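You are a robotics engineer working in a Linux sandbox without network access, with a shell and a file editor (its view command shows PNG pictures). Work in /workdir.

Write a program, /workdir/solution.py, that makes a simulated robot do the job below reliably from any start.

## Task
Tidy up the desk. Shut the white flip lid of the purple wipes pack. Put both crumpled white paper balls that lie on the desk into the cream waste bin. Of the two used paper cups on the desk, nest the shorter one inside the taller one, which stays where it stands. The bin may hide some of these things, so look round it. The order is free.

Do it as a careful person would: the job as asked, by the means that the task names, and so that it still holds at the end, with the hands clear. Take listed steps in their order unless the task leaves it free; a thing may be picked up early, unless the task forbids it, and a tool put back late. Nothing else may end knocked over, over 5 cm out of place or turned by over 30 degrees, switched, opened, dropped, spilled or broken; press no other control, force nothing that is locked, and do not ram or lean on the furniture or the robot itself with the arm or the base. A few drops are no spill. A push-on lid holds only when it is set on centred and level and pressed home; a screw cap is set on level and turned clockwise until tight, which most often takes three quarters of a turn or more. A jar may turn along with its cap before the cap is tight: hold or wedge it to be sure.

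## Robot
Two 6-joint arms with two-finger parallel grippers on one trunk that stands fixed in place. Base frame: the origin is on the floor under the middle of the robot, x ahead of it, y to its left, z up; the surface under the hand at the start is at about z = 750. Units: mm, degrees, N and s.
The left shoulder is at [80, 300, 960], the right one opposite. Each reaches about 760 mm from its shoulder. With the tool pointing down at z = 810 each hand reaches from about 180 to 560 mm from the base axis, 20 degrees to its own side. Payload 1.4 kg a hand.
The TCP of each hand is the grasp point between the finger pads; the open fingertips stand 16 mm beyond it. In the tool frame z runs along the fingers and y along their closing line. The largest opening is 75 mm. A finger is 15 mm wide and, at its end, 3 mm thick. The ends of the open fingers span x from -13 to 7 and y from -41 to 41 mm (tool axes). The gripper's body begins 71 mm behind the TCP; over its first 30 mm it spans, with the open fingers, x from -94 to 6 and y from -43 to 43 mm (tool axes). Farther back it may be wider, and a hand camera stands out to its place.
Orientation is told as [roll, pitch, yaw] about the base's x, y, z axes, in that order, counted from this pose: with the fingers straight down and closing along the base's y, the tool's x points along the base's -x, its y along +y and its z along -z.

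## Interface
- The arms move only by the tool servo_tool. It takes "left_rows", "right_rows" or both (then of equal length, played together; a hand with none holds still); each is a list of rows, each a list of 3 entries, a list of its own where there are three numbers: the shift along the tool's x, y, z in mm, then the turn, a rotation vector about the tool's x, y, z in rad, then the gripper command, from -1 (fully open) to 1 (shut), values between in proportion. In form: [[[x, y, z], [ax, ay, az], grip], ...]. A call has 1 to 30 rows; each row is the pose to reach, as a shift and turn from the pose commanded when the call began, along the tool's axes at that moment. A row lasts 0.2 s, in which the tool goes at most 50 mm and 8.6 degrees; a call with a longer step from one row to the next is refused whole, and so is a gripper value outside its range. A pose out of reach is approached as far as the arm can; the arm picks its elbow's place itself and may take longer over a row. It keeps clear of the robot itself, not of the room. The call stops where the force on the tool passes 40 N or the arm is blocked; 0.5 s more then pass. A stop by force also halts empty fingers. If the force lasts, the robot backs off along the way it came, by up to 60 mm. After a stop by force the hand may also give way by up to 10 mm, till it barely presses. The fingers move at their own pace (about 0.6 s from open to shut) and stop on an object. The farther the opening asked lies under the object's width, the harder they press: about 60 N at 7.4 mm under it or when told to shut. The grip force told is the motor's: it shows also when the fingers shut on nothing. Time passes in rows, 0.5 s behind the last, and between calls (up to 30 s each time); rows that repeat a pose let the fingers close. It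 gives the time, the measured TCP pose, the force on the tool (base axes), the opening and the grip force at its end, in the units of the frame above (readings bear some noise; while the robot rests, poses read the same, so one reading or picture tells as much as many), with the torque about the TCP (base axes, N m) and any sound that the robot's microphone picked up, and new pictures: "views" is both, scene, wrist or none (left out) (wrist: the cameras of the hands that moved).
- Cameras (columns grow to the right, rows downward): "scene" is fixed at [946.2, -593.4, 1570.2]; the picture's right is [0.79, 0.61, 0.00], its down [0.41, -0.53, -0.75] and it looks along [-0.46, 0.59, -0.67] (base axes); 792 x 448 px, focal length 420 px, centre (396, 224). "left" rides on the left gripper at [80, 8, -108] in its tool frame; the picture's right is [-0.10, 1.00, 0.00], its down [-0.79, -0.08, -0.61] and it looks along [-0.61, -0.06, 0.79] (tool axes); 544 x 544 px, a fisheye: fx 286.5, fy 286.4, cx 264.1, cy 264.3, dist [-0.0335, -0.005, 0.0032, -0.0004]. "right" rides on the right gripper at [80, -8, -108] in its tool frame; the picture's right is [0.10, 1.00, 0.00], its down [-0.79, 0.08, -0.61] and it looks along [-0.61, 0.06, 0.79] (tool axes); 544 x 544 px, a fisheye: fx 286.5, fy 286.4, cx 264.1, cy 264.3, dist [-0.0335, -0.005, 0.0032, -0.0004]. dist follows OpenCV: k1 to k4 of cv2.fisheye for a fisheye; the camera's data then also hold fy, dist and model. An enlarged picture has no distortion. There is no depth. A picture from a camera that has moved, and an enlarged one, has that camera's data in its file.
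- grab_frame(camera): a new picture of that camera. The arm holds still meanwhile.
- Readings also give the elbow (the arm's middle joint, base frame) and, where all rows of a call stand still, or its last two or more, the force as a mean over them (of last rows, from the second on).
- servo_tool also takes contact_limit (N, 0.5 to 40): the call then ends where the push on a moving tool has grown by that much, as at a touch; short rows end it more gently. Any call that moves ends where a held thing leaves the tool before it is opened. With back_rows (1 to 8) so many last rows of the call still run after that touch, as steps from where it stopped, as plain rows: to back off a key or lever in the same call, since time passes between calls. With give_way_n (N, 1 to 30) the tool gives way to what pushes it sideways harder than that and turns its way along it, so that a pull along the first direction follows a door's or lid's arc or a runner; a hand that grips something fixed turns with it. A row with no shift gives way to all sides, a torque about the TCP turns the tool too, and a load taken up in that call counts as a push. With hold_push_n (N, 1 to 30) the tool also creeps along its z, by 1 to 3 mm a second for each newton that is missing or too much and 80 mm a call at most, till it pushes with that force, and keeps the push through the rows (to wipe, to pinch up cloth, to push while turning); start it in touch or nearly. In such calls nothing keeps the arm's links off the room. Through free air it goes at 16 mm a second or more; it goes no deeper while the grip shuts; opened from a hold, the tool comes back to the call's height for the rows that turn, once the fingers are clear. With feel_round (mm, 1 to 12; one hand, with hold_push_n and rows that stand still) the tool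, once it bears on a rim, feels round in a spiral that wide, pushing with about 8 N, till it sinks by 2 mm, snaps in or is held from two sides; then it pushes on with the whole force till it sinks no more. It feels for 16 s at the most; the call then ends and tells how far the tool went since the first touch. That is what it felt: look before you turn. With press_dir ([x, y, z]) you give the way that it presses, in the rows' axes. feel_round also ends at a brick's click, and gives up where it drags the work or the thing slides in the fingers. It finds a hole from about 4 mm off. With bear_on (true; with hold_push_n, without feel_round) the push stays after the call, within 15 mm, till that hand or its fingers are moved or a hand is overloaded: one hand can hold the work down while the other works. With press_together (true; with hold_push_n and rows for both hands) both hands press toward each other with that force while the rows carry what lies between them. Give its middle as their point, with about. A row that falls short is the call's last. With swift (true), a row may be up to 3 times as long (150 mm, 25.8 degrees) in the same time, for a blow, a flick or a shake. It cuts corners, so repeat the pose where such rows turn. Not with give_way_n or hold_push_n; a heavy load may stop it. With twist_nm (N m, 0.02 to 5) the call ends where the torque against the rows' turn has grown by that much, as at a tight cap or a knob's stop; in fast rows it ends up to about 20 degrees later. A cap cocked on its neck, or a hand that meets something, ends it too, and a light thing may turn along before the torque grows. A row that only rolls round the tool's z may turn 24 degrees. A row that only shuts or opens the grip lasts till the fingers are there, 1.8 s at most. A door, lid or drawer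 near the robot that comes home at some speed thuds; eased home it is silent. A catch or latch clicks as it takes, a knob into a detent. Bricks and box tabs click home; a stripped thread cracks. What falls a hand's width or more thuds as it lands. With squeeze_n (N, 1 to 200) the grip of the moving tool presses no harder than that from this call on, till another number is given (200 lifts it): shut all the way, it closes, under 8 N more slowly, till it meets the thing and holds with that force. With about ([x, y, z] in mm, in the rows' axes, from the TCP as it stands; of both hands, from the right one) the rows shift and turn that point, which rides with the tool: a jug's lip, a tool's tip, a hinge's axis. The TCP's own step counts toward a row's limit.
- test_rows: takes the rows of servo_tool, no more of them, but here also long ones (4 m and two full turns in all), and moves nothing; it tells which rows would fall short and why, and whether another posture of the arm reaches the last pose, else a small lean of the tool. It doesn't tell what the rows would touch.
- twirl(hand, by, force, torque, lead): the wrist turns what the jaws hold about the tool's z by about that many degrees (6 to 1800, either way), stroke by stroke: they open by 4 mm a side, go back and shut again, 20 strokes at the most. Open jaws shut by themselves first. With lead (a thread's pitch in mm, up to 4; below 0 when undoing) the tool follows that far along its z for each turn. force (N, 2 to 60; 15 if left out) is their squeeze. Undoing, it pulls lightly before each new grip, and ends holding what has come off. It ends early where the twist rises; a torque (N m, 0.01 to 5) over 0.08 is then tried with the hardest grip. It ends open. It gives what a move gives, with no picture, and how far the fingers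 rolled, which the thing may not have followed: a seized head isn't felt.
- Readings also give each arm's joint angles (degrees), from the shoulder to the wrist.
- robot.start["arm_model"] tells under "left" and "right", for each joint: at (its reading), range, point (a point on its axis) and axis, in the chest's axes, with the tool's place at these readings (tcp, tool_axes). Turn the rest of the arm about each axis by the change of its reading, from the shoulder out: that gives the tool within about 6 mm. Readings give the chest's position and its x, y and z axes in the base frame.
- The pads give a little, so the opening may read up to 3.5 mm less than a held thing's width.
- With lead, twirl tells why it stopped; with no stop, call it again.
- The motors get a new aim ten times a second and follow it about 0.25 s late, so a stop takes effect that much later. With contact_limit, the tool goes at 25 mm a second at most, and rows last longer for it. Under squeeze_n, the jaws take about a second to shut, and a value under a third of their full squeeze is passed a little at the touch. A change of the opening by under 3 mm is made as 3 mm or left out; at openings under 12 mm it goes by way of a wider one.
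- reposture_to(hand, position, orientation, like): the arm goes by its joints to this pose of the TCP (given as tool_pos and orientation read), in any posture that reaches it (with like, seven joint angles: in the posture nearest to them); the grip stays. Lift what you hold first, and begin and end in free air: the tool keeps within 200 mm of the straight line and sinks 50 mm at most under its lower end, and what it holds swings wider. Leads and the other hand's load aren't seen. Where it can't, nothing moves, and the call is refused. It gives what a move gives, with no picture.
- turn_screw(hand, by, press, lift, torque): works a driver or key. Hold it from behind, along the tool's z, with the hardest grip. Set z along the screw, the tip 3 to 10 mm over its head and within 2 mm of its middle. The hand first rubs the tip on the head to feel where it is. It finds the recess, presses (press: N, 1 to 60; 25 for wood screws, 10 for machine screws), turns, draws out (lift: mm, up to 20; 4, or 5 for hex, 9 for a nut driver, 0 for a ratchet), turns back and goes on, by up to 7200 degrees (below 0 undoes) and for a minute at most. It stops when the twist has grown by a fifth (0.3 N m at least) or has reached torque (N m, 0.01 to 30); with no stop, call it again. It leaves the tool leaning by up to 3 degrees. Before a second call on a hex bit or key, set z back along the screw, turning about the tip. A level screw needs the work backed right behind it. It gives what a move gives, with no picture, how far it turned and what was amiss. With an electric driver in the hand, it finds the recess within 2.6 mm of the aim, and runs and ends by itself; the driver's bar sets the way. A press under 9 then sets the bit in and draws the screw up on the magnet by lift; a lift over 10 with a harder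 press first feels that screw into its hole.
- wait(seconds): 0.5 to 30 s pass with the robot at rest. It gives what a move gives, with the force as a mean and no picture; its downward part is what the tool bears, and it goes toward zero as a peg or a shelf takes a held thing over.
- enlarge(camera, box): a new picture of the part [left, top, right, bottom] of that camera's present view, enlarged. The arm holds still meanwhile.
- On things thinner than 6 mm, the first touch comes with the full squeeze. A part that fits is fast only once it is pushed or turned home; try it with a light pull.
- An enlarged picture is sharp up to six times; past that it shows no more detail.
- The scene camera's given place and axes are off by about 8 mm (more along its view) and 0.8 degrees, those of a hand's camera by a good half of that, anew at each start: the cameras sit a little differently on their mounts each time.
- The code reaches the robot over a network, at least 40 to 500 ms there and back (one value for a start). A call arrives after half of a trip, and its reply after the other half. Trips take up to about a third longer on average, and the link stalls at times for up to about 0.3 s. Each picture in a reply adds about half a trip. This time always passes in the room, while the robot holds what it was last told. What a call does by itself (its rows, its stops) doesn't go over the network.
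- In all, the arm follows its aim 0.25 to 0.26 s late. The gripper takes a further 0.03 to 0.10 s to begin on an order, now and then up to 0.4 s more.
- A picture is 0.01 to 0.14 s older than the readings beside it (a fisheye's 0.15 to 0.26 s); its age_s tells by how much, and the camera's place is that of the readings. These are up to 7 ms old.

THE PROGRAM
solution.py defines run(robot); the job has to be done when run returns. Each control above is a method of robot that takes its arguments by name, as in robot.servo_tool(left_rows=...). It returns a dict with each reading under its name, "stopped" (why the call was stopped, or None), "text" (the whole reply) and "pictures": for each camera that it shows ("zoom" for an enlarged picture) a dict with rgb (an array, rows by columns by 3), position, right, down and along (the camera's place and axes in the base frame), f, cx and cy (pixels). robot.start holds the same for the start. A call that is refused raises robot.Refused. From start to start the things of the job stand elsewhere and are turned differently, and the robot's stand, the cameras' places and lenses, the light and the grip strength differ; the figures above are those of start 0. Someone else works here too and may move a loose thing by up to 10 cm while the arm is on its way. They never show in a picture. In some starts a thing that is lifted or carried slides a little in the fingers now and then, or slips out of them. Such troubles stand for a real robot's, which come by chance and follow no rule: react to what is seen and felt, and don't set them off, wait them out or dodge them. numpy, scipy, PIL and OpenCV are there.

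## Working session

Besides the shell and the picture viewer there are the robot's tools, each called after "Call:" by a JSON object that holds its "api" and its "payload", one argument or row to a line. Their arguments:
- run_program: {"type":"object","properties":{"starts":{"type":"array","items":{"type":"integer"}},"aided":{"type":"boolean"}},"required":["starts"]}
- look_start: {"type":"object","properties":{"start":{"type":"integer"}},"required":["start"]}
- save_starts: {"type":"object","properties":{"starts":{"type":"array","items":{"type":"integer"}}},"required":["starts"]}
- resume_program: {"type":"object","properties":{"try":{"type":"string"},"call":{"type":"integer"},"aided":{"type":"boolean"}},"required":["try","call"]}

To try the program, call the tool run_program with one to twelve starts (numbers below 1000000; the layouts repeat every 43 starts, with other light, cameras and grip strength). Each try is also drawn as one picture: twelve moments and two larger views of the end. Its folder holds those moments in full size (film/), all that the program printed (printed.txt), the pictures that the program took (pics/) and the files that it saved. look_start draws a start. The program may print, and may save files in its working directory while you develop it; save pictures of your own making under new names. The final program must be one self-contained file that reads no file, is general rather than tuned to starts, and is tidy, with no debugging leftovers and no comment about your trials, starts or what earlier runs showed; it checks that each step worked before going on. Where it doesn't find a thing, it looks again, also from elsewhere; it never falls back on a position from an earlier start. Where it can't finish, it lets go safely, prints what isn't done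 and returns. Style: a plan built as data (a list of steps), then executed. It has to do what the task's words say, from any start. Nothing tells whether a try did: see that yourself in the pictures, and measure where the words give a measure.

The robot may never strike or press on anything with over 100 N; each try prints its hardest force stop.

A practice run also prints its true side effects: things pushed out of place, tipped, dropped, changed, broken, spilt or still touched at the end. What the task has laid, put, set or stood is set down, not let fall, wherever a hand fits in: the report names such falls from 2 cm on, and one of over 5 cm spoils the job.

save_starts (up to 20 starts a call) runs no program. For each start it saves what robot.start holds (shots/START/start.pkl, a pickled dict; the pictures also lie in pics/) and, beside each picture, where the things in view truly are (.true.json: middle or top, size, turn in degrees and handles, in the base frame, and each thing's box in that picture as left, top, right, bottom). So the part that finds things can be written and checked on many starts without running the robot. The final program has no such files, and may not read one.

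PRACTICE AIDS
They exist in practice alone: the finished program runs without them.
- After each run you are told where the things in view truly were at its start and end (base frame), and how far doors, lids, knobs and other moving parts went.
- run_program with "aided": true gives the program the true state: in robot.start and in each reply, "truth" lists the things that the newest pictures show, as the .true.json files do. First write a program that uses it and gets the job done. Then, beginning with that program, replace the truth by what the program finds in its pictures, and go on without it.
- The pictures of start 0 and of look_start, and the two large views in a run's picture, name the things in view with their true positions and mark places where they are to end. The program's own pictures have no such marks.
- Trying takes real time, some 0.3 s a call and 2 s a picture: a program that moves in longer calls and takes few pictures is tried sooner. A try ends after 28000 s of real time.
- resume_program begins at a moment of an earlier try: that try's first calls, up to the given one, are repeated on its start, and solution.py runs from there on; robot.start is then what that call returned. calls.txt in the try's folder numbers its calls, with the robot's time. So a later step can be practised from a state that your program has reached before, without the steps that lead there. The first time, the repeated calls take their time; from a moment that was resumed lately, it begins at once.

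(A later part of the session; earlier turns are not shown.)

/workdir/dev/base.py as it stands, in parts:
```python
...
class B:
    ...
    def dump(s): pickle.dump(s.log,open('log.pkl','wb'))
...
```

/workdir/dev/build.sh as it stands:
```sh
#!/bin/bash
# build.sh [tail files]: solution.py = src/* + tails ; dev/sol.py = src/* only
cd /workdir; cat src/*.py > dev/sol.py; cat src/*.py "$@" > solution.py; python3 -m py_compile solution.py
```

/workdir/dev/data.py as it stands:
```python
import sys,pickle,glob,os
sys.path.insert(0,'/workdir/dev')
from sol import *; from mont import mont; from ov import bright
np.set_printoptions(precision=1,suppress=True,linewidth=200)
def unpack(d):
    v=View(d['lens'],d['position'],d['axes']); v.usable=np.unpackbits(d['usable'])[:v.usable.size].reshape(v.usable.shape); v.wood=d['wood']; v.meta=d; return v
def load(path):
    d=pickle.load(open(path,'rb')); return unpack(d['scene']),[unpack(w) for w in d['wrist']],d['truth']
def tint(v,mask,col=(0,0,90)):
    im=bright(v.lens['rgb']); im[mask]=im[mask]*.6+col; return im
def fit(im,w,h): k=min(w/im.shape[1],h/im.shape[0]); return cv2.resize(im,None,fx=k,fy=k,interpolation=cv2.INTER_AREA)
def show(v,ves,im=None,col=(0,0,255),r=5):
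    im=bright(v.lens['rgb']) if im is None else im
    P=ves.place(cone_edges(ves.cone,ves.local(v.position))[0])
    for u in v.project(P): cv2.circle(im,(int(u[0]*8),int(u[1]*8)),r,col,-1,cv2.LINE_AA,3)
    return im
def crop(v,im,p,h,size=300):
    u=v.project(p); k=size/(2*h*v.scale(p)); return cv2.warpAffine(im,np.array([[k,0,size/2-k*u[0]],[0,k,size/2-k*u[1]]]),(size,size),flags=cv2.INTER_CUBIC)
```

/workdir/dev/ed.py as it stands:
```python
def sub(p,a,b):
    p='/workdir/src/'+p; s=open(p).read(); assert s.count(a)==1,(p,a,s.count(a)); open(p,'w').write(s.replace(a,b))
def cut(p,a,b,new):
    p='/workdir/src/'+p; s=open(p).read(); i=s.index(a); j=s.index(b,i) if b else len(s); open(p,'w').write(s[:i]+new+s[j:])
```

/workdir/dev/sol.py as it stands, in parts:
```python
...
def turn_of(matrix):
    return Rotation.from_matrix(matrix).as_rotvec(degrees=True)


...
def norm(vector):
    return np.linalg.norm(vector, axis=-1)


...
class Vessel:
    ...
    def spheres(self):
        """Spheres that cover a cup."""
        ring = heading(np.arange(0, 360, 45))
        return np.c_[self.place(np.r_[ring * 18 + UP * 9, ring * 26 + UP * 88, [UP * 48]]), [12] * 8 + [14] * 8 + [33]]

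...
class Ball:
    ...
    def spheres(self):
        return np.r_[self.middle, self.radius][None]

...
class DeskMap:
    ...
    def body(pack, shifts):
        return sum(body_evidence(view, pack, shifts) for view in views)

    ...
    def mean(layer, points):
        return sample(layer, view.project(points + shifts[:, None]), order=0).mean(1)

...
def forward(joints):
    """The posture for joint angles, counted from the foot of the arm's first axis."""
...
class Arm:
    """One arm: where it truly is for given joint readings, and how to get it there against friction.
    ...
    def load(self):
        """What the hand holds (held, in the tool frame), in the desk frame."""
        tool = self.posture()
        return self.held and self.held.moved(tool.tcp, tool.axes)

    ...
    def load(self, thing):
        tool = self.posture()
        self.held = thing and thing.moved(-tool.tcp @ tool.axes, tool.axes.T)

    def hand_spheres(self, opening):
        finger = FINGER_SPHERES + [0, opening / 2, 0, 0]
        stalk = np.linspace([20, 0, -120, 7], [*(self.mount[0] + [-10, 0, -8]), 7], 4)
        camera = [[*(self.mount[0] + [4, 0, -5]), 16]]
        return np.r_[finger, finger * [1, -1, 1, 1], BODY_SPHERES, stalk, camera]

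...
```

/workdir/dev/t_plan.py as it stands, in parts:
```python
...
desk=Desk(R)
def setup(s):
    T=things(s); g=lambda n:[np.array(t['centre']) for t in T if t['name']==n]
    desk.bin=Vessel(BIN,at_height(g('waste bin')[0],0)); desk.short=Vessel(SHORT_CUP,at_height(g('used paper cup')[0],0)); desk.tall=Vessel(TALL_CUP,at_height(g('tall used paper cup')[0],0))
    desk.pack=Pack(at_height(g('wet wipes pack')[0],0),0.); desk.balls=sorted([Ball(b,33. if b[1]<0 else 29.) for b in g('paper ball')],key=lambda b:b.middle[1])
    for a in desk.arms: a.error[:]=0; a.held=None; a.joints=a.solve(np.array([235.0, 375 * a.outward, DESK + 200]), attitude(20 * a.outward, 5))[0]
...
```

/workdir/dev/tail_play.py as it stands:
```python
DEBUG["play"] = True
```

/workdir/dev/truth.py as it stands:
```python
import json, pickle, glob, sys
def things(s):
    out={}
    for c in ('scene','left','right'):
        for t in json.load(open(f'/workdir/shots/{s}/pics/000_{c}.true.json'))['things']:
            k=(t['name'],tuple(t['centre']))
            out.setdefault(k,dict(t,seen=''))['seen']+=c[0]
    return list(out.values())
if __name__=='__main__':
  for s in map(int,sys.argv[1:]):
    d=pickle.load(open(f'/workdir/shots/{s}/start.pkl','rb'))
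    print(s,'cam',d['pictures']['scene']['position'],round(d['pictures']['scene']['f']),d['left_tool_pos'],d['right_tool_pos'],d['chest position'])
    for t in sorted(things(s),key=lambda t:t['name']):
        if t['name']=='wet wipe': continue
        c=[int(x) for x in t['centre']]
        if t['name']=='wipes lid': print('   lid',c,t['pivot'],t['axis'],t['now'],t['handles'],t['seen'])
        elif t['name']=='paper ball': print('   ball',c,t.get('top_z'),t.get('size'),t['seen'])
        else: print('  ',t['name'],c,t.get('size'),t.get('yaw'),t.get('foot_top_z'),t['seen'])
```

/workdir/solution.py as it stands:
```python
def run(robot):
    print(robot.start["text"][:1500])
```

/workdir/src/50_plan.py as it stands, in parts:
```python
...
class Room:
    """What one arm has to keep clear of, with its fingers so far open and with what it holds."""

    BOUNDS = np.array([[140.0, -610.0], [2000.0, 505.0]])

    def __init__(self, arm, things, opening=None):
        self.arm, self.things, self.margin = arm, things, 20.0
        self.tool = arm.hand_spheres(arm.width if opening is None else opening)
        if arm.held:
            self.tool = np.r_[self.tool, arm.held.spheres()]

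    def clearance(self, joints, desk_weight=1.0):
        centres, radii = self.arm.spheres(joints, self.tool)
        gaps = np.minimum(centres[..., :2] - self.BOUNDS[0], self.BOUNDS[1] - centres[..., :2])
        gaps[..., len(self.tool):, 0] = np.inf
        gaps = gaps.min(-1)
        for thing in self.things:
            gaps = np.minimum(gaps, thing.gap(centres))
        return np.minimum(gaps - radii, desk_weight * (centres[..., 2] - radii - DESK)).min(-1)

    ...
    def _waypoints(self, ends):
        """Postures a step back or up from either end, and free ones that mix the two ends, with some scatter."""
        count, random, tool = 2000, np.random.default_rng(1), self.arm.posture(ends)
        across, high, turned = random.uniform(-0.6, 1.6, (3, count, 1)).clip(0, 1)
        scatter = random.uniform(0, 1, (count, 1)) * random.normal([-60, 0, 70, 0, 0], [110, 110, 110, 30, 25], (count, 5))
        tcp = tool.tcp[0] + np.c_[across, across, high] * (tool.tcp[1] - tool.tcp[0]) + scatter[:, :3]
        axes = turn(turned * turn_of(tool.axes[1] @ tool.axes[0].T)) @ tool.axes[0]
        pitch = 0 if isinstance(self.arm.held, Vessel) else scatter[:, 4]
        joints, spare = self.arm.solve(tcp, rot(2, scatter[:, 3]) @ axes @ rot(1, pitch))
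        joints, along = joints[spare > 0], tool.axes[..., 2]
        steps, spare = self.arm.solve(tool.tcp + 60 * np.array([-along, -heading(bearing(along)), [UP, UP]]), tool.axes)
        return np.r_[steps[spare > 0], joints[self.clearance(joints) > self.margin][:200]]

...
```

Call:
{"api": "resume_program", "payload": {
  "try": "035_start27",
  "call": 102,
  "aided": true
}}

```text
start 27: the program ran to its end; ended at 170 s after 0 calls; force stops 0; side effects: none; picture: runs/038_start27/film.png
truly, at the start (base frame, mm): wipes lid middle [610.0, 204.0, 845.0], turned to 100.0 degrees (shut 0.0, open 150.0); paper ball middle [672.0, -298.0, 773.0]; waste bin middle [444.0, -42.0, 878.0], turned -95.0 degrees; paper ball middle [437.0, 205.0, 768.0]; used paper cup middle [359.0, -340.0, 799.0], turned -137.0 degrees; tall used paper cup middle [631.0, -98.0, 808.0], turned -76.0 degrees; wet wipe middle [610.0, 170.0, 799.0], its own corners [[542.0, 132.0, 798.0], [543.0, 203.0, 802.0], [678.0, 203.0, 802.0], [677.0, 132.0, 798.0]], 36% lying open; wet wipes pack middle [610.0, 170.0, 781.0], turned -90.0 degrees; binned tissue middle [440.0, -26.0, 765.0], its own corners [[402.0, 12.0, 795.0], [357.0, -73.0, 760.0], [481.0, -49.0, 786.0], [512.0, 21.0, 754.0]], 72% lying open; drinking bottle middle [805.0, -385.0, 845.0], turned -90.0 degrees; bottle cap middle [805.0, -387.0, 940.0], turned -90.0 degrees; small notebook cover middle [813.0, 333.0, 754.0], turned to -0.0 degrees (shut 0.0, open 175.0); small notebook middle [813.0, 333.0, 752.0], turned 39.0 degrees; earbud case lid middle [814.0, 180.0, 771.0], turned to -0.0 degrees (shut 0.0, open 105.0)
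truly, at the end (base frame, mm): wipes lid middle [610.0, 169.0, 816.0], turned to -0.0 degrees (shut 0.0, open 150.0); waste bin middle [444.0, -42.0, 878.0], turned -95.0 degrees; paper ball middle [466.0, 3.0, 779.0]; used paper cup middle [359.0, -340.0, 799.0], turned -137.0 degrees; tall used paper cup middle [631.0, -98.0, 808.0], turned -76.0 degrees; binned tissue middle [441.0, -28.0, 762.0], its own corners [[402.0, 10.0, 794.0], [356.0, -70.0, 764.0], [481.0, -58.0, 789.0], [511.0, 22.0, 755.0]], 75% lying open
truly, parts that move: wipes lid turns from 0 (shut) to 150 (open) degrees: 100 at the start, -0 to 100 on the way, -0 at the end; small notebook cover turns from 0 (shut) to 175 (open) degrees: -0 at the start, -0 to -0 on the way, -0 at the end; earbud case lid turns from 0 (shut) to 105 (open) degrees: -0 at the start, -0 to -0 on the way, -0 at the end; ctrl key slides from 0 (shut) to 1 (open) mm: -0 at the start, -0 to -0 on the way, -0 at the end; fn key slides from 0 (shut) to 1 (open) mm: -0 at the start, -0 to -0 on the way, -0 at the end; shift key slides from 0 (shut) to 1 (open) mm: -0 at the start, -0 to -0 on the way, -0 at the end; caps key slides from 0 (shut) to 1 (open) mm: -0 at the start, -0 to -0 on the way, -0 at the end; forward arrow key slides from 0 (shut) to 1 (open) mm: -0 at the start, -0 to -0 on the way, -0 at the end
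time: 169.9
left_tool_pos: [238.1, 395.4, 953.8]
left_orientation: [0.4, -4.1, 18.6]
left_force: [2.5, 1.3, 1.0]
left_wrist_torque: [0.03, 0.02, 0.02]
left_gripper_width: 74.6
left_gripper_force: 0.1
left_joint angles: [-26.5, -9.4, 0.0, 118.6, 66.7, 89.8, -7.9]
left_elbow: [38.9, 290.1, 1219.9]
right_tool_pos: [288.1, -315.2, 827.6]
right_orientation: [-19.3, -37.5, -26.1]
right_force: [-0.2, -0.6, 1.2]
right_wrist_torque: [0.01, 0.08, 0.02]
right_gripper_width: 74.8
right_gripper_force: 0.0
right_joint angles: [17.1, -3.3, 0.0, 150.3, 18.5, 129.4, 44.7]
right_elbow: [65.2, -299.2, 1224.0]
right hand out of reach, approached as far as the arm can: row 12 (row 12: the arm would meet the robot's body; short by 6.0 mm and 3.0 degrees)
right joints allow a turn about the tool's z of: [70.0, -160.0]
chest position: [0.1, 0.1, 960.0]
chest axes: [[1.0, 0.0, 0.0], [0.0, 1.0, 0.0], [0.0, 0.0, 1.0]]
```

```bash
cd /workdir; cat > dev/tail_body.py <<'EOF'
def run(robot):
    arm = Arm(robot, "right"); rnd = np.random.default_rng(0); out = []
    home = arm.joints
    while len(out) < 500:
        goal = rnd.uniform([-90, -50, 115, -84, -84, -113], [90, 60, 165, 84, 84, 113])
        if forward(goal).tcp[2] + 960 < 770: continue
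        path = np.linspace(home, goal, 26); tool = forward(path)
        rows = [[s.tolist(), w.tolist(), -1] for s, w in zip((tool.tcp[1:] - tool.tcp[0]) @ tool.axes[0], np.radians(turn_of(tool.axes[0].T @ tool.axes[1:])))]
        try: text = robot.test_rows(right_rows=rows)["text"]
        except robot.Refused as e: text = "REFUSED " + str(e)
        out.append((path, text))
    pickle.dump(out, open("body.pkl", "wb"))
    for p, t in out[:4]: print(t[:400])
EOF
bash dev/build.sh dev/tail_body.py
```

```text
(no output)
```

Call:
{"api": "run_program", "payload": {
  "starts": [27],
  "aided": true
}}

```text
start 27: the program ran to its end; ended at 62 s after 500 calls; force stops 0; side effects: none; picture: runs/039_start27/film.png
truly, at the start (base frame, mm): wipes lid middle [610.0, 204.0, 845.0], turned to 100.0 degrees (shut 0.0, open 150.0); paper ball middle [672.0, -298.0, 773.0]; waste bin middle [444.0, -42.0, 878.0], turned -95.0 degrees; paper ball middle [437.0, 205.0, 768.0]; used paper cup middle [359.0, -340.0, 799.0], turned -137.0 degrees; tall used paper cup middle [631.0, -98.0, 808.0], turned -76.0 degrees; wet wipe middle [610.0, 170.0, 799.0], its own corners [[542.0, 132.0, 798.0], [543.0, 203.0, 802.0], [678.0, 203.0, 802.0], [677.0, 132.0, 798.0]], 36% lying open; wet wipes pack middle [610.0, 170.0, 781.0], turned -90.0 degrees; binned tissue middle [440.0, -26.0, 765.0], its own corners [[402.0, 12.0, 795.0], [357.0, -73.0, 760.0], [481.0, -49.0, 786.0], [512.0, 21.0, 754.0]], 72% lying open; drinking bottle middle [805.0, -385.0, 845.0], turned -90.0 degrees; bottle cap middle [805.0, -387.0, 940.0], turned -90.0 degrees; small notebook cover middle [813.0, 333.0, 754.0], turned to -0.0 degrees (shut 0.0, open 175.0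); small notebook middle [813.0, 333.0, 752.0], turned 39.0 degrees; earbud case lid middle [814.0, 180.0, 771.0], turned to -0.0 degrees (shut 0.0, open 105.0)
truly, at the end (base frame, mm): wipes lid middle [610.0, 204.0, 845.0], turned to 100.0 degrees (shut 0.0, open 150.0); paper ball middle [672.0, -298.0, 773.0]; waste bin middle [444.0, -42.0, 878.0], turned -95.0 degrees; paper ball middle [437.0, 205.0, 768.0]; used paper cup middle [359.0, -340.0, 799.0], turned -137.0 degrees; tall used paper cup middle [631.0, -98.0, 808.0], turned -76.0 degrees; wet wipe middle [610.0, 170.0, 799.0], its own corners [[542.0, 132.0, 798.0], [543.0, 203.0, 802.0], [678.0, 203.0, 802.0], [677.0, 132.0, 798.0]], 36% lying open; wet wipes pack middle [610.0, 170.0, 781.0], turned -90.0 degrees; binned tissue middle [440.0, -26.0, 765.0], its own corners [[402.0, 12.0, 795.0], [357.0, -73.0, 760.0], [481.0, -49.0, 786.0], [512.0, 21.0, 754.0]], 72% lying open; drinking bottle middle [805.0, -385.0, 845.0], turned -90.0 degrees; bottle cap middle [805.0, -387.0, 940.0], turned -90.0 degrees; small notebook cover middle [813.0, 333.0, 754.0], turned to -0.0 degrees (shut 0.0, open 175.0); small notebook middle [813.0, 333.0, 752.0], turned 39.0 degrees; earbud case lid middle [814.0, 180.0, 771.0], turned to -0.0 degrees (shut 0.0, open 105.0)
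truly, parts that move: wipes lid turns from 0 (shut) to 150 (open) degrees: 100 at the start, 100 to 100 on the way, 100 at the end; small notebook cover turns from 0 (shut) to 175 (open) degrees: -0 at the start, -0 to -0 on the way, -0 at the end; earbud case lid turns from 0 (shut) to 105 (open) degrees: -0 at the start, -0 to -0 on the way, -0 at the end
every row is in reach
right hand would fall short: row 16, 17, 18, 19, 20, 21, 22, 23, 24, 25 (row 16: the arm would meet the robot's body; short by 15.0 mm and 6.0 degrees; no clear posture reaches the last pose from here)
every row is in reach
every row is in reach
```

```bash
cd /workdir/dev; cat > t43.py <<'EOF'
from t_plan import *
import re, collections
D=pickle.load(open('../runs/039_start27/body.pkl','rb'))
free,hit=[],[]; why=collections.Counter()
for p,t in D:
    m=re.search(r'\(row (\d+): ([^;)]*)',t)
    if m:
        k=int(m[1]); why[m[2]]+=1
        free+=list(p[1:k]); 
        if 'body' in m[2] or 'itself' in m[2]: hit.append((p[k],p[k-1]))
    elif t.startswith('every'): free+=list(p[1:])
    else: why[t[:60]]+=1
print(why); free=np.array(free); last=np.array([h[1] for h in hit]); hit=np.array([h[0] for h in hit]); print(len(free),len(hit))
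pickle.dump((free,hit,last),open('body_pts.pkl','wb'))
setup(0); a=desk.arms[1]; tool=a.hand_spheres(75.)
import matplotlib; 
EOF
python3 t43.py 2>&1 | head -5; cat > t44.py <<'EOF'
from t_plan import *
free,hit,last=pickle.load(open('body_pts.pkl','rb'))
setup(0); a=desk.arms[1]; tool=a.hand_spheres(75.); n=len(tool)
Cf,r=a.spheres(free,tool); Ch,_=a.spheres(hit,tool)
def box(C,lo,hi):
    b=np.maximum(lo-C,C-hi); return (norm(np.maximum(b,0))+np.minimum(b.max(-1),0)-r)[...,:n+5].min(-1)
def cyl(C,x,rad,top):
    b=np.stack([norm(C[...,:2]-[x,-300])-rad,C[...,2]-top],-1); return (norm(np.maximum(b,0))+np.minimum(b.max(-1),0)-r)[...,:n+5].min(-1)
res=[]
for x in range(40,160,10):
  for top in range(900,1100,20):
    for bot in (0,800,850):
      for y in (-340,-400,-1000):
        lo,hi=np.array([-500,y,bot]),np.array([x,500,top]); h=box(Ch,lo,hi); th=np.percentile(h,97); res.append(((box(Cf[::3],lo,hi)<th).mean(),'box',x,top,bot,y,th))
for x in (40,60,80):
  for rad in (20,40,60):
    for top in range(900,1300,40):
        h=cyl(Ch,x,rad,top); th=np.percentile(h,97); res.append(((cyl(Cf[::3],x,rad,top)<th).mean(),'cyl',x,rad,top,th))
for x in sorted(res)[:8]: print(x)
for x in sorted(x for x in res if x[1]=='cyl')[:3]: print(x)
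print(np.percentile(hit,[0,5,50,95,100],axis=0))
EOF
python3 t44.py
```

```text
Counter({"the arm would meet the robot's body": 130, 'joint 4 at its end (1 is at the shoulder': 12, "the arm can't take that pose from this posture": 5, 'joint 6 at its end (1 is at the shoulder': 2})
11380 130
Traceback (most recent call last):
  File "/workdir/dev/t43.py", line 16, in <module>
    import matplotlib;
(np.float64(0.054032683183974695), 'box', 80, 920, 0, -400, np.float64(83.26315811425206))
(np.float64(0.054032683183974695), 'box', 80, 920, 800, -400, np.float64(83.26315811425206))
(np.float64(0.0558777016341592), 'box', 50, 900, 0, -400, np.float64(114.26893353509098))
(np.float64(0.0558777016341592), 'box', 50, 900, 800, -400, np.float64(114.26893353509098))
(np.float64(0.05693199789140749), 'box', 40, 900, 0, -400, np.float64(123.0758813562431))
(np.float64(0.05693199789140749), 'box', 40, 900, 800, -400, np.float64(123.0758813562431))
(np.float64(0.05693199789140749), 'box', 70, 920, 0, -400, np.float64(92.8659699182313))
(np.float64(0.05693199789140749), 'box', 70, 920, 800, -400, np.float64(92.8659699182313))
(np.float64(0.4609910384818134), 'cyl', 40, 40, 1060, np.float64(188.517525910068))
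(np.float64(0.467053241960991), 'cyl', 40, 20, 1060, np.float64(208.517525910068))
(np.float64(0.474169741697417), 'cyl', 40, 40, 980, np.float64(202.90710162701885))
[[ -89.3  -32.   105.   -52.5  -73.3 -102.1]
 [ -64.3  -20.2  113.4  -20.4  -50.2  -70.8]
 [  11.8   25.1  132.2   57.8    1.2   -5. ]
 [  68.6   43.2  151.5   73.    58.2   69.1]
 [  86.1   48.8  161.4   76.8   76.8   98.1]]
```

```bash
cd /workdir/dev; cat > t45.py <<'EOF'
from t_plan import *
import collections
free,hit,last=pickle.load(open('body_pts.pkl','rb'))
setup(0); a=desk.arms[1]; tool=a.hand_spheres(75.); n=len(tool)
Cf,r=a.spheres(free,tool); Ch,_=a.spheres(hit,tool); Cl,_=a.spheres(last,tool)
def box(C,x,top):
    b=np.stack([C[...,0]-x,C[...,2]-top],-1); return (norm(np.maximum(b,0))+np.minimum(b.max(-1),0)-r)
names=['finger']*34+['body']*9+['neck','neck2','wrist']+['stalk']*4+['cam']+['motor','motor2','link','knuckle']+['fore']*8
g=box(Ch,80,920); k=g.argmin(1)
for nm in set(names[i] for i in k):
    m=np.array([names[i]==nm for i in k]); print(nm,m.sum(),np.percentile(g.min(1)[m],[0,25,50,75,100]),np.percentile(box(Cl,80,920).min(1)[m],[0,25,50,75,100]))
gf=box(Cf,80,920); kf=gf.argmin(1)
for nm in set(names[i] for i in kf):
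    m=np.array([names[i]==nm for i in kf]); print('free',nm,m.sum(),np.percentile(gf.min(1)[m],[0,1,5]))
for j in ([17.1,-3.3,150.3,18.5,-39.4,44.7],[41.9,18.8,146.7,23.2,-72.5,97.5]):
    C,_=a.spheres(np.array(j),tool); gg=box(C,80,920); print(names[gg.argmin()],gg.min(),C[gg.argmin()])
o=np.argsort(-g.min(1))[:14]
for i in o: print(hit[i],names[k[i]],Ch[i,k[i]],g[i].min().round())
EOF
python3 t45.py
```

```text
finger 82 [-103.9   26.1   54.7   75.4  101. ] [-99.6  36.7  70.4  88.8 108. ]
cam 39 [-26.8  18.1  49.7  68.6  89. ] [-12.2  32.   61.4  76.8  94.7]
wrist 5 [30.1 36.  38.7 59.3 61.1] [37.4 49.3 56.3 75.  75.6]
knuckle 1 [25.5 25.5 25.5 25.5 25.5] [45.1 45.1 45.1 45.1 45.1]
link 1 [-42.3 -42.3 -42.3 -42.3 -42.3] [-28.7 -28.7 -28.7 -28.7 -28.7]
neck2 1 [14. 14. 14. 14. 14.] [24.1 24.1 24.1 24.1 24.1]
fore 1 [219. 219. 219. 219. 219.] [225.8 225.8 225.8 225.8 225.8]
free finger 1615 [-148.7  -54.9   -2.8]
free body 1 [72.9 72.9 72.9]
free cam 7094 [-37.3  33.4  85. ]
free wrist 107 [11.2 12.1 27.6]
free knuckle 999 [-14.6  39.3  88.2]
free link 27 [-28.7 -24.9  -9.3]
free motor 1 [14.5 14.5 14.5]
free neck2 10 [24.1 24.1 24.5]
free fore 1526 [166.4 181.  206. ]
cam 87.98843940323479 [ 184.  -226.8  859.4]
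wrist 98.72861111296396 [ 218.7 -157.6  914.5]
[ 64.8 -32.  113.3 -51.5  22.4 -50.6] fore [   8.8 -408.3 1184. ] 219.0
[-50.6 -27.  140.1  60.4  52.5   1.8] finger [ 177.6 -370.   979. ] 101.0
[-27.4 -12.5 138.2  61.6  40.4  -3.4] cam [ 119.3 -299.9 1017.3] 89.0
[ 16.6 -30.1 138.3  57.7 -30.    4. ] cam [ 108.4 -309.5 1016.4] 84.0
[ 27.4 -20.3 138.7  57.2 -17.8  -3.2] cam [ 119.4 -299.8 1010.9] 83.0
[ 29.4  27.5 117.5  65.   18.5 -30.9] finger [ 166.  -165.6  850.5] 83.0
[  6.7  31.1 126.8  60.2  22.9 -18. ] finger [ 165.8 -197.   836.8] 83.0
[-16.5  36.4 126.1  68.8  32.3  19.1] finger [ 165.2 -250.4  854.6] 82.0
[ 26.5  29.6 118.1  64.   24.1 -32.1] finger [ 165.1 -158.5  847.9] 82.0
[  0.2  39.2 122.4  66.5 -23.2  33.1] finger [ 164.8 -375.6  839.8] 82.0
[ 38.9  41.9 118.2  63.9 -11.3 -24.6] finger [ 164.3 -241.2  807.3] 81.0
[  4.   35.  121.4  71.1 -12.6   1.5] finger [ 163.  -292.2  837. ] 80.0
[ 10.7  16.3 132.2  55.2  23.1 -25.9] cam [ 172.  -312.6  946.2] 80.0
[  7.1  31.2 121.3  72.8   8.7 -10.2] finger [ 162.2 -230.1  862. ] 79.0
```

```bash
cd /workdir/dev; python3 - <<'EOF'
from ed import *
sub('50_plan.py','''    BOUNDS = np.array([[140.0, -610.0], [2000.0, 505.0]])
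''','''    SIDES = (-610.0, 505.0)
    TRUNK_EDGE, TRUNK_ROUNDING = np.array([80.0, 0.0, 940.0]), 75.0  # the robot's own body lies behind and under this edge
    RANDOM = np.random.default_rng(1)
''')
sub('50_plan.py','''        gaps = np.minimum(centres[..., :2] - self.BOUNDS[0], self.BOUNDS[1] - centres[..., :2])
        gaps[..., len(self.tool):, 0] = np.inf
        gaps = gaps.min(-1)
''','''        trunk = norm((centres - self.arm.error[9:12] - self.TRUNK_EDGE)[..., ::2].clip(0)) - self.TRUNK_ROUNDING
        gaps = np.minimum(trunk, np.minimum(centres[..., 1] - self.SIDES[0], self.SIDES[1] - centres[..., 1]))
''')
sub('50_plan.py','2000, np.random.default_rng(1), self','2000, self.RANDOM, self')
EOF
cd ..; bash dev/build.sh dev/tail_play.py; cd dev; python3 t_plan.py 27 24 29 23 8 4
```

```text
27 near  15(d0 y-9 t5 r0) lid  22(d0 y-5 t28 r0) far  25(d0 y0 t33 r0)  25(d0 y0 t33 r0) cup  14(d38 y-50 t66 r0)  14(d38 y-50 t66 r0)
24 near  15(d0 y-9 t5 r0) lid  22(d0 y-5 t28 r0) far  27(d0 y54 t49 r0)  27(d0 y54 t49 r0) cup  32(d38 y58 t66 r0)  32(d38 y58 t66 r0)
29 near  15(d0 y-9 t5 r0) lid  23(d0 y-10 t38 r0) far  27(d0 y0 t45 r0)  27(d0 y0 t45 r0) cup  15(d22 y42 t76 r0)  25(d22 y42 t74 r0)
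23 near  15(d0 y-9 t5 r0) lid  23(d0 y-10 t38 r0) far  13(d0 y36 t53 r0)  13(d0 y36 t53 r0) cup  31(d38 y35 t66 r0)  31(d38 y35 t66 r0)
8 near  15(d0 y-9 t5 r0) lid  23(d0 y-10 t40 r0) far  24(d0 y9 t49 r0)  24(d0 y9 t49 r0) cup   4(d38 y28 t68 r0)   4(d38 y28 t68 r0)
4 near  15(d0 y-9 t5 r0) lid  23(d0 y-10 t40 r0) far  28(d0 y-9 t49 r0)  27(d0 y0 t45 r0) cup  25(d22 y-42 t74 r0)  25(d22 y-42 t74 r0)
1.5545921325683594
```

Call:
{"api": "run_program", "payload": {
  "starts": [1051,2003,3014,4012,5000,6010]
}}

```text
start 1051: the program ran to its end; ended at 239 s after 141 calls; force stops 0; side effects: none; picture: runs/040_start1051/film.png
truly, at the start (base frame, mm): wipes lid middle [710.0, 254.0, 845.0], turned to 100.0 degrees (shut 0.0, open 150.0); paper ball middle [772.0, -248.0, 773.0]; waste bin middle [524.0, -20.0, 878.0], turned -164.0 degrees; paper ball middle [537.0, 255.0, 768.0]; used paper cup middle [598.0, -282.0, 799.0], turned -85.0 degrees; tall used paper cup middle [750.0, -50.0, 808.0], turned -161.0 degrees; wet wipe middle [710.0, 220.0, 799.0], its own corners [[642.0, 182.0, 798.0], [643.0, 253.0, 802.0], [778.0, 253.0, 802.0], [777.0, 182.0, 798.0]], 36% lying open; wet wipes pack middle [710.0, 220.0, 781.0], turned -90.0 degrees; binned tissue middle [538.0, -11.0, 765.0], its own corners [[560.0, 39.0, 795.0], [465.0, 51.0, 760.0], [530.0, -58.0, 787.0], [607.0, -61.0, 754.0]], 72% lying open; charging plug middle [715.0, -419.0, 754.0], turned 90.0 degrees
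truly, at the end (base frame, mm): wipes lid middle [710.0, 219.0, 816.0], turned to -0.0 degrees (shut 0.0, open 150.0); paper ball middle [487.0, -46.0, 778.0]; waste bin middle [524.0, -20.0, 878.0], turned -164.0 degrees; used paper cup middle [751.0, -51.0, 843.0], turned -52.0 degrees; tall used paper cup middle [751.0, -51.0, 808.0], turned -164.0 degrees
truly, parts that move: wipes lid turns from 0 (shut) to 150 (open) degrees: 100 at the start, -0 to 100 on the way, -0 at the end; small notebook cover turns from 0 (shut) to 175 (open) degrees: -0 at the start, -0 to -0 on the way, -0 at the end; earbud case lid turns from 0 (shut) to 105 (open) degrees: -0 at the start, -0 to -0 on the way, -0 at the end; click pad slides from 0 (shut) to 1 (open) mm: -0 at the start, -0 to -0 on the way, -0 at the end; space key slides from 0 (shut) to 1 (open) mm: -0 at the start, -0 to -0 on the way, -0 at the end; ctrl key slides from 0 (shut) to 1 (open) mm: -0 at the start, -0 to -0 on the way, -0 at the end; shift key slides from 0 (shut) to 1 (open) mm: -0 at the start, -0 to -0 on the way, -0 at the end; caps key slides from 0 (shut) to 1 (open) mm: -0 at the start, -0 to -0 on the way, -0 at the end
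Could not put the other paper ball into the bin this time: there is too little room at a paper ball.
The desk is tidy.

start 2003: the program ran to its end; ended at 230 s after 135 calls; force stops 0; side effects: none; picture: runs/040_start2003/film.png
truly, at the start (base frame, mm): wipes lid middle [660.0, 254.0, 845.0], turned to 100.0 degrees (shut 0.0, open 150.0); paper ball middle [722.0, -248.0, 773.0]; waste bin middle [444.0, 18.0, 878.0], turned 3.0 degrees; paper ball middle [487.0, 255.0, 768.0]; used paper cup middle [543.0, -285.0, 799.0], turned -108.0 degrees; tall used paper cup middle [671.0, -51.0, 808.0], turned -36.0 degrees; wet wipe middle [660.0, 220.0, 799.0], its own corners [[592.0, 182.0, 798.0], [593.0, 253.0, 802.0], [728.0, 253.0, 802.0], [727.0, 182.0, 798.0]], 36% lying open; wet wipes pack middle [660.0, 220.0, 781.0], turned -90.0 degrees; binned tissue middle [429.0, 12.0, 765.0], its own corners [[396.0, -31.0, 795.0], [487.0, -64.0, 759.0], [446.0, 56.0, 786.0], [372.0, 76.0, 754.0]], 71% lying open; charging plug middle [665.0, -419.0, 754.0], turned 90.0 degrees
truly, at the end (base frame, mm): wipes lid middle [662.0, 218.0, 816.0], turned to -0.0 degrees (shut 0.0, open 150.0); paper ball middle [385.0, 34.0, 783.0]; waste bin middle [444.0, 18.0, 878.0], turned 3.0 degrees; used paper cup middle [670.0, -51.0, 843.0], turned -60.0 degrees; tall used paper cup middle [670.0, -51.0, 808.0], turned -37.0 degrees
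truly, parts that move: wipes lid turns from 0 (shut) to 150 (open) degrees: 100 at the start, -0 to 100 on the way, -0 at the end; small notebook cover turns from 0 (shut) to 175 (open) degrees: -0 at the start, -0 to -0 on the way, -0 at the end; earbud case lid turns from 0 (shut) to 105 (open) degrees: -0 at the start, -0 to -0 on the way, -0 at the end; shift key slides from 0 (shut) to 1 (open) mm: -0 at the start, -0 to -0 on the way, -0 at the end; click pad slides from 0 (shut) to 1 (open) mm: -0 at the start, -0 to -0 on the way, -0 at the end; space key slides from 0 (shut) to 1 (open) mm: -0 at the start, -0 to -0 on the way, -0 at the end; second shift key slides from 0 (shut) to 1 (open) mm: -0 at the start, -0 to -0 on the way, -0 at the end; forward arrow key slides from 0 (shut) to 1 (open) mm: -0 at the start, -0 to -0 on the way, -0 at the end
The desk is tidy.

start 3014: the program ran to its end; ended at 248 s after 146 calls; force stops 0; side effects: none; picture: runs/040_start3014/film.png
truly, at the start (base frame, mm): wipes lid middle [660.0, 154.0, 845.0], turned to 100.0 degrees (shut 0.0, open 150.0); paper ball middle [722.0, -348.0, 773.0]; waste bin middle [504.0, -99.0, 878.0], turned -175.0 degrees; paper ball middle [487.0, 155.0, 768.0]; used paper cup middle [483.0, -402.0, 799.0], turned -152.0 degrees; tall used paper cup middle [804.0, -312.0, 808.0], turned 174.0 degrees; wet wipe middle [660.0, 120.0, 799.0], its own corners [[592.0, 82.0, 798.0], [593.0, 153.0, 802.0], [728.0, 153.0, 802.0], [727.0, 82.0, 798.0]], 36% lying open; wet wipes pack middle [660.0, 120.0, 781.0], turned -90.0 degrees; charging plug middle [665.0, -519.0, 754.0], turned 90.0 degrees
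truly, at the end (base frame, mm): wipes lid middle [664.0, 117.0, 816.0], turned to -0.0 degrees (shut 0.0, open 150.0); waste bin middle [504.0, -99.0, 878.0], turned -175.0 degrees; used paper cup middle [804.0, -312.0, 843.0], turned -120.0 degrees; tall used paper cup middle [804.0, -312.0, 808.0], turned 173.0 degrees
truly, parts that move: wipes lid turns from 0 (shut) to 150 (open) degrees: 100 at the start, -0 to 100 on the way, -0 at the end; small notebook cover turns from 0 (shut) to 175 (open) degrees: -0 at the start, -0 to -0 on the way, -0 at the end; earbud case lid turns from 0 (shut) to 105 (open) degrees: -0 at the start, -0 to -0 on the way, -0 at the end; forward arrow key slides from 0 (shut) to 1 (open) mm: -0 at the start, -0 to -0 on the way, -0 at the end; down arrow key slides from 0 (shut) to 1 (open) mm: -0 at the start, -0 to -0 on the way, -0 at the end; up arrow key slides from 0 (shut) to 1 (open) mm: -0 at the start, -0 to -0 on the way, -0 at the end; end key slides from 0 (shut) to 1 (open) mm: -0 at the start, -0 to -0 on the way, -0 at the end; back arrow key slides from 0 (shut) to 1 (open) mm: -0 at the start, -0 to -0 on the way, -0 at the end
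The desk is tidy.

start 4012: the program ran to its end; ended at 237 s after 151 calls; force stops 0; side effects: none; picture: runs/040_start4012/film.png
truly, at the start (base frame, mm): wipes lid middle [610.0, 154.0, 845.0], turned to 100.0 degrees (shut 0.0, open 150.0); paper ball middle [672.0, -348.0, 773.0]; waste bin middle [400.0, -118.0, 878.0], turned -78.0 degrees; paper ball middle [437.0, 155.0, 768.0]; used paper cup middle [465.0, -382.0, 799.0], turned 130.0 degrees; tall used paper cup middle [628.0, -238.0, 808.0], turned 142.0 degrees; binned tissue middle [392.0, -104.0, 765.0], its own corners [[344.0, -78.0, 795.0], [325.0, -172.0, 761.0], [438.0, -114.0, 785.0], [447.0, -38.0, 754.0]], 71% lying open; wet wipe middle [610.0, 120.0, 799.0], its own corners [[542.0, 82.0, 798.0], [543.0, 153.0, 802.0], [678.0, 153.0, 802.0], [677.0, 82.0, 798.0]], 36% lying open; wet wipes pack middle [610.0, 120.0, 781.0], turned -90.0 degrees; charging plug middle [615.0, -519.0, 754.0], turned 90.0 degrees; bottle cap middle [805.0, -437.0, 940.0], turned -90.0 degrees; drinking bottle middle [805.0, -435.0, 845.0], turned -90.0 degrees; small notebook cover middle [813.0, 283.0, 754.0], turned to -0.0 degrees (shut 0.0, open 175.0); small notebook middle [813.0, 283.0, 752.0], turned 39.0 degrees; forward arrow key middle [821.0, -220.0, 766.0], slid to -0.0 (shut 0.0, open 1.0); click pad middle [768.0, -76.0, 766.0], slid to -0.0 (shut 0.0, open 1.0)
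truly, at the end (base frame, mm): wipes lid middle [612.0, 118.0, 816.0], turned to -0.0 degrees (shut 0.0, open 150.0); waste bin middle [400.0, -118.0, 878.0], turned -78.0 degrees; paper ball middle [337.0, -139.0, 774.0]; used paper cup middle [628.0, -238.0, 843.0], turned 142.0 degrees; tall used paper cup middle [628.0, -238.0, 808.0], turned 142.0 degrees; binned tissue middle [392.0, -108.0, 761.0], its own corners [[344.0, -80.0, 796.0], [326.0, -175.0, 767.0], [440.0, -126.0, 790.0], [445.0, -37.0, 756.0]], 77% lying open
truly, parts that move: wipes lid turns from 0 (shut) to 150 (open) degrees: 100 at the start, -0 to 100 on the way, -0 at the end; small notebook cover turns from 0 (shut) to 175 (open) degrees: -0 at the start, -0 to -0 on the way, -0 at the end; forward arrow key slides from 0 (shut) to 1 (open) mm: -0 at the start, -0 to -0 on the way, -0 at the end; click pad slides from 0 (shut) to 1 (open) mm: -0 at the start, -0 to -0 on the way, -0 at the end; earbud case lid turns from 0 (shut) to 105 (open) degrees: -0 at the start, -0 to -0 on the way, -0 at the end; ctrl key slides from 0 (shut) to 1 (open) mm: -0 at the start, -0 to -0 on the way, -0 at the end; down arrow key slides from 0 (shut) to 1 (open) mm: -0 at the start, -0 to -0 on the way, -0 at the end; end key slides from 0 (shut) to 1 (open) mm: -0 at the start, -0 to -0 on the way, -0 at the end
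The desk is tidy.

start 5000: the program ran to its end; ended at 210 s after 137 calls; force stops 0; side effects: none; picture: runs/040_start5000/film.png
truly, at the start (base frame, mm): wipes lid middle [660.0, 204.0, 845.0], turned to 100.0 degrees (shut 0.0, open 150.0); paper ball middle [722.0, -298.0, 773.0]; waste bin middle [457.0, -32.0, 878.0], turned -90.0 degrees; paper ball middle [487.0, 205.0, 768.0]; used paper cup middle [592.0, -334.0, 799.0], turned 156.0 degrees; tall used paper cup middle [659.0, -91.0, 808.0], turned 5.0 degrees; wet wipe middle [660.0, 170.0, 799.0], its own corners [[592.0, 132.0, 798.0], [593.0, 203.0, 802.0], [728.0, 203.0, 802.0], [727.0, 132.0, 798.0]], 36% lying open; wet wipes pack middle [660.0, 170.0, 781.0], turned -90.0 degrees; charging plug middle [665.0, -469.0, 754.0], turned 90.0 degrees
truly, at the end (base frame, mm): wipes lid middle [666.0, 167.0, 816.0], turned to -0.0 degrees (shut 0.0, open 150.0); paper ball middle [411.0, -57.0, 783.0]; waste bin middle [457.0, -32.0, 878.0], turned -90.0 degrees; used paper cup middle [658.0, -91.0, 843.0], turned -130.0 degrees; tall used paper cup middle [658.0, -91.0, 808.0], turned 5.0 degrees
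truly, parts that move: wipes lid turns from 0 (shut) to 150 (open) degrees: 100 at the start, -0 to 100 on the way, -0 at the end; small notebook cover turns from 0 (shut) to 175 (open) degrees: -0 at the start, -0 to -0 on the way, -0 at the end; earbud case lid turns from 0 (shut) to 105 (open) degrees: -0 at the start, -0 to -0 on the way, -0 at the end; second shift key slides from 0 (shut) to 1 (open) mm: -0 at the start, -0 to -0 on the way, -0 at the end; enter key slides from 0 (shut) to 1 (open) mm: -0 at the start, -0 to -0 on the way, -0 at the end; click pad slides from 0 (shut) to 1 (open) mm: -0 at the start, -0 to -0 on the way, -0 at the end; shift key slides from 0 (shut) to 1 (open) mm: -0 at the start, -0 to -0 on the way, -0 at the end; space key slides from 0 (shut) to 1 (open) mm: -0 at the start, -0 to -0 on the way, -0 at the end
Could not put the other paper ball into the bin this time: there is too little room at a paper ball.
The desk is tidy.

start 6010: the program ran to its end; ended at 425 s after 284 calls; force stops 0; side effects: none; picture: runs/040_start6010/film.png
truly, at the start (base frame, mm): wipes lid middle [660.0, 204.0, 845.0], turned to 100.0 degrees (shut 0.0, open 150.0); paper ball middle [722.0, -298.0, 773.0]; waste bin middle [576.0, -76.0, 878.0], turned -10.0 degrees; paper ball middle [487.0, 205.0, 768.0]; used paper cup middle [568.0, -321.0, 799.0], turned 47.0 degrees; tall used paper cup middle [833.0, -259.0, 808.0], turned -125.0 degrees; binned tissue middle [560.0, -78.0, 765.0], its own corners [[518.0, -113.0, 795.0], [599.0, -166.0, 760.0], [586.0, -40.0, 786.0], [519.0, -3.0, 754.0]], 71% lying open; wet wipe middle [660.0, 170.0, 799.0], its own corners [[592.0, 132.0, 798.0], [593.0,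 203.0, 802.0], [728.0, 203.0, 802.0], [727.0, 132.0, 798.0]], 36% lying open; wet wipes pack middle [660.0, 170.0, 781.0], turned -90.0 degrees; charging plug middle [665.0, -469.0, 754.0], turned 90.0 degrees
truly, at the end (base frame, mm): wipes lid middle [664.0, 168.0, 816.0], turned to -0.0 degrees (shut 0.0, open 150.0); paper ball middle [517.0, -104.0, 783.0]; waste bin middle [576.0, -76.0, 878.0], turned -10.0 degrees; paper ball middle [564.0, -135.0, 774.0]; used paper cup middle [833.0, -258.0, 844.0], turned 35.0 degrees; tall used paper cup middle [833.0, -258.0, 808.0], turned -122.0 degrees
truly, parts that move: wipes lid turns from 0 (shut) to 150 (open) degrees: 100 at the start, -0 to 100 on the way, -0 at the end; small notebook cover turns from 0 (shut) to 175 (open) degrees: -0 at the start, -0 to -0 on the way, -0 at the end; earbud case lid turns from 0 (shut) to 105 (open) degrees: -0 at the start, -0 to -0 on the way, -0 at the end; forward arrow key slides from 0 (shut) to 1 (open) mm: -0 at the start, -0 to -0 on the way, -0 at the end; down arrow key slides from 0 (shut) to 1 (open) mm: -0 at the start, -0 to -0 on the way, -0 at the end; end key slides from 0 (shut) to 1 (open) mm: -0 at the start, -0 to -0 on the way, -0 at the end; up arrow key slides from 0 (shut) to 1 (open) mm: -0 at the start, -0 to -0 on the way, -0 at the end; click pad slides from 0 (shut) to 1 (open) mm: -0 at the start, -0 to -0 on the way, -0 at the end
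Could not put the other paper ball into the bin this time: there is too little room at a paper ball.
Could not nest the short cup in the tall one this time: there is too little room at the cups.
Could not put the other paper ball into the bin this time: there is too little room at a paper ball.
Could not nest the short cup in the tall one this time: there is too little room at the cups.
Could not put the other paper ball into the bin this time: a paper ball has moved.
Could not put the other paper ball into the bin this time: a paper ball has moved.
Could not put the other paper ball into the bin this time: a paper ball has moved.
The desk is tidy.
```

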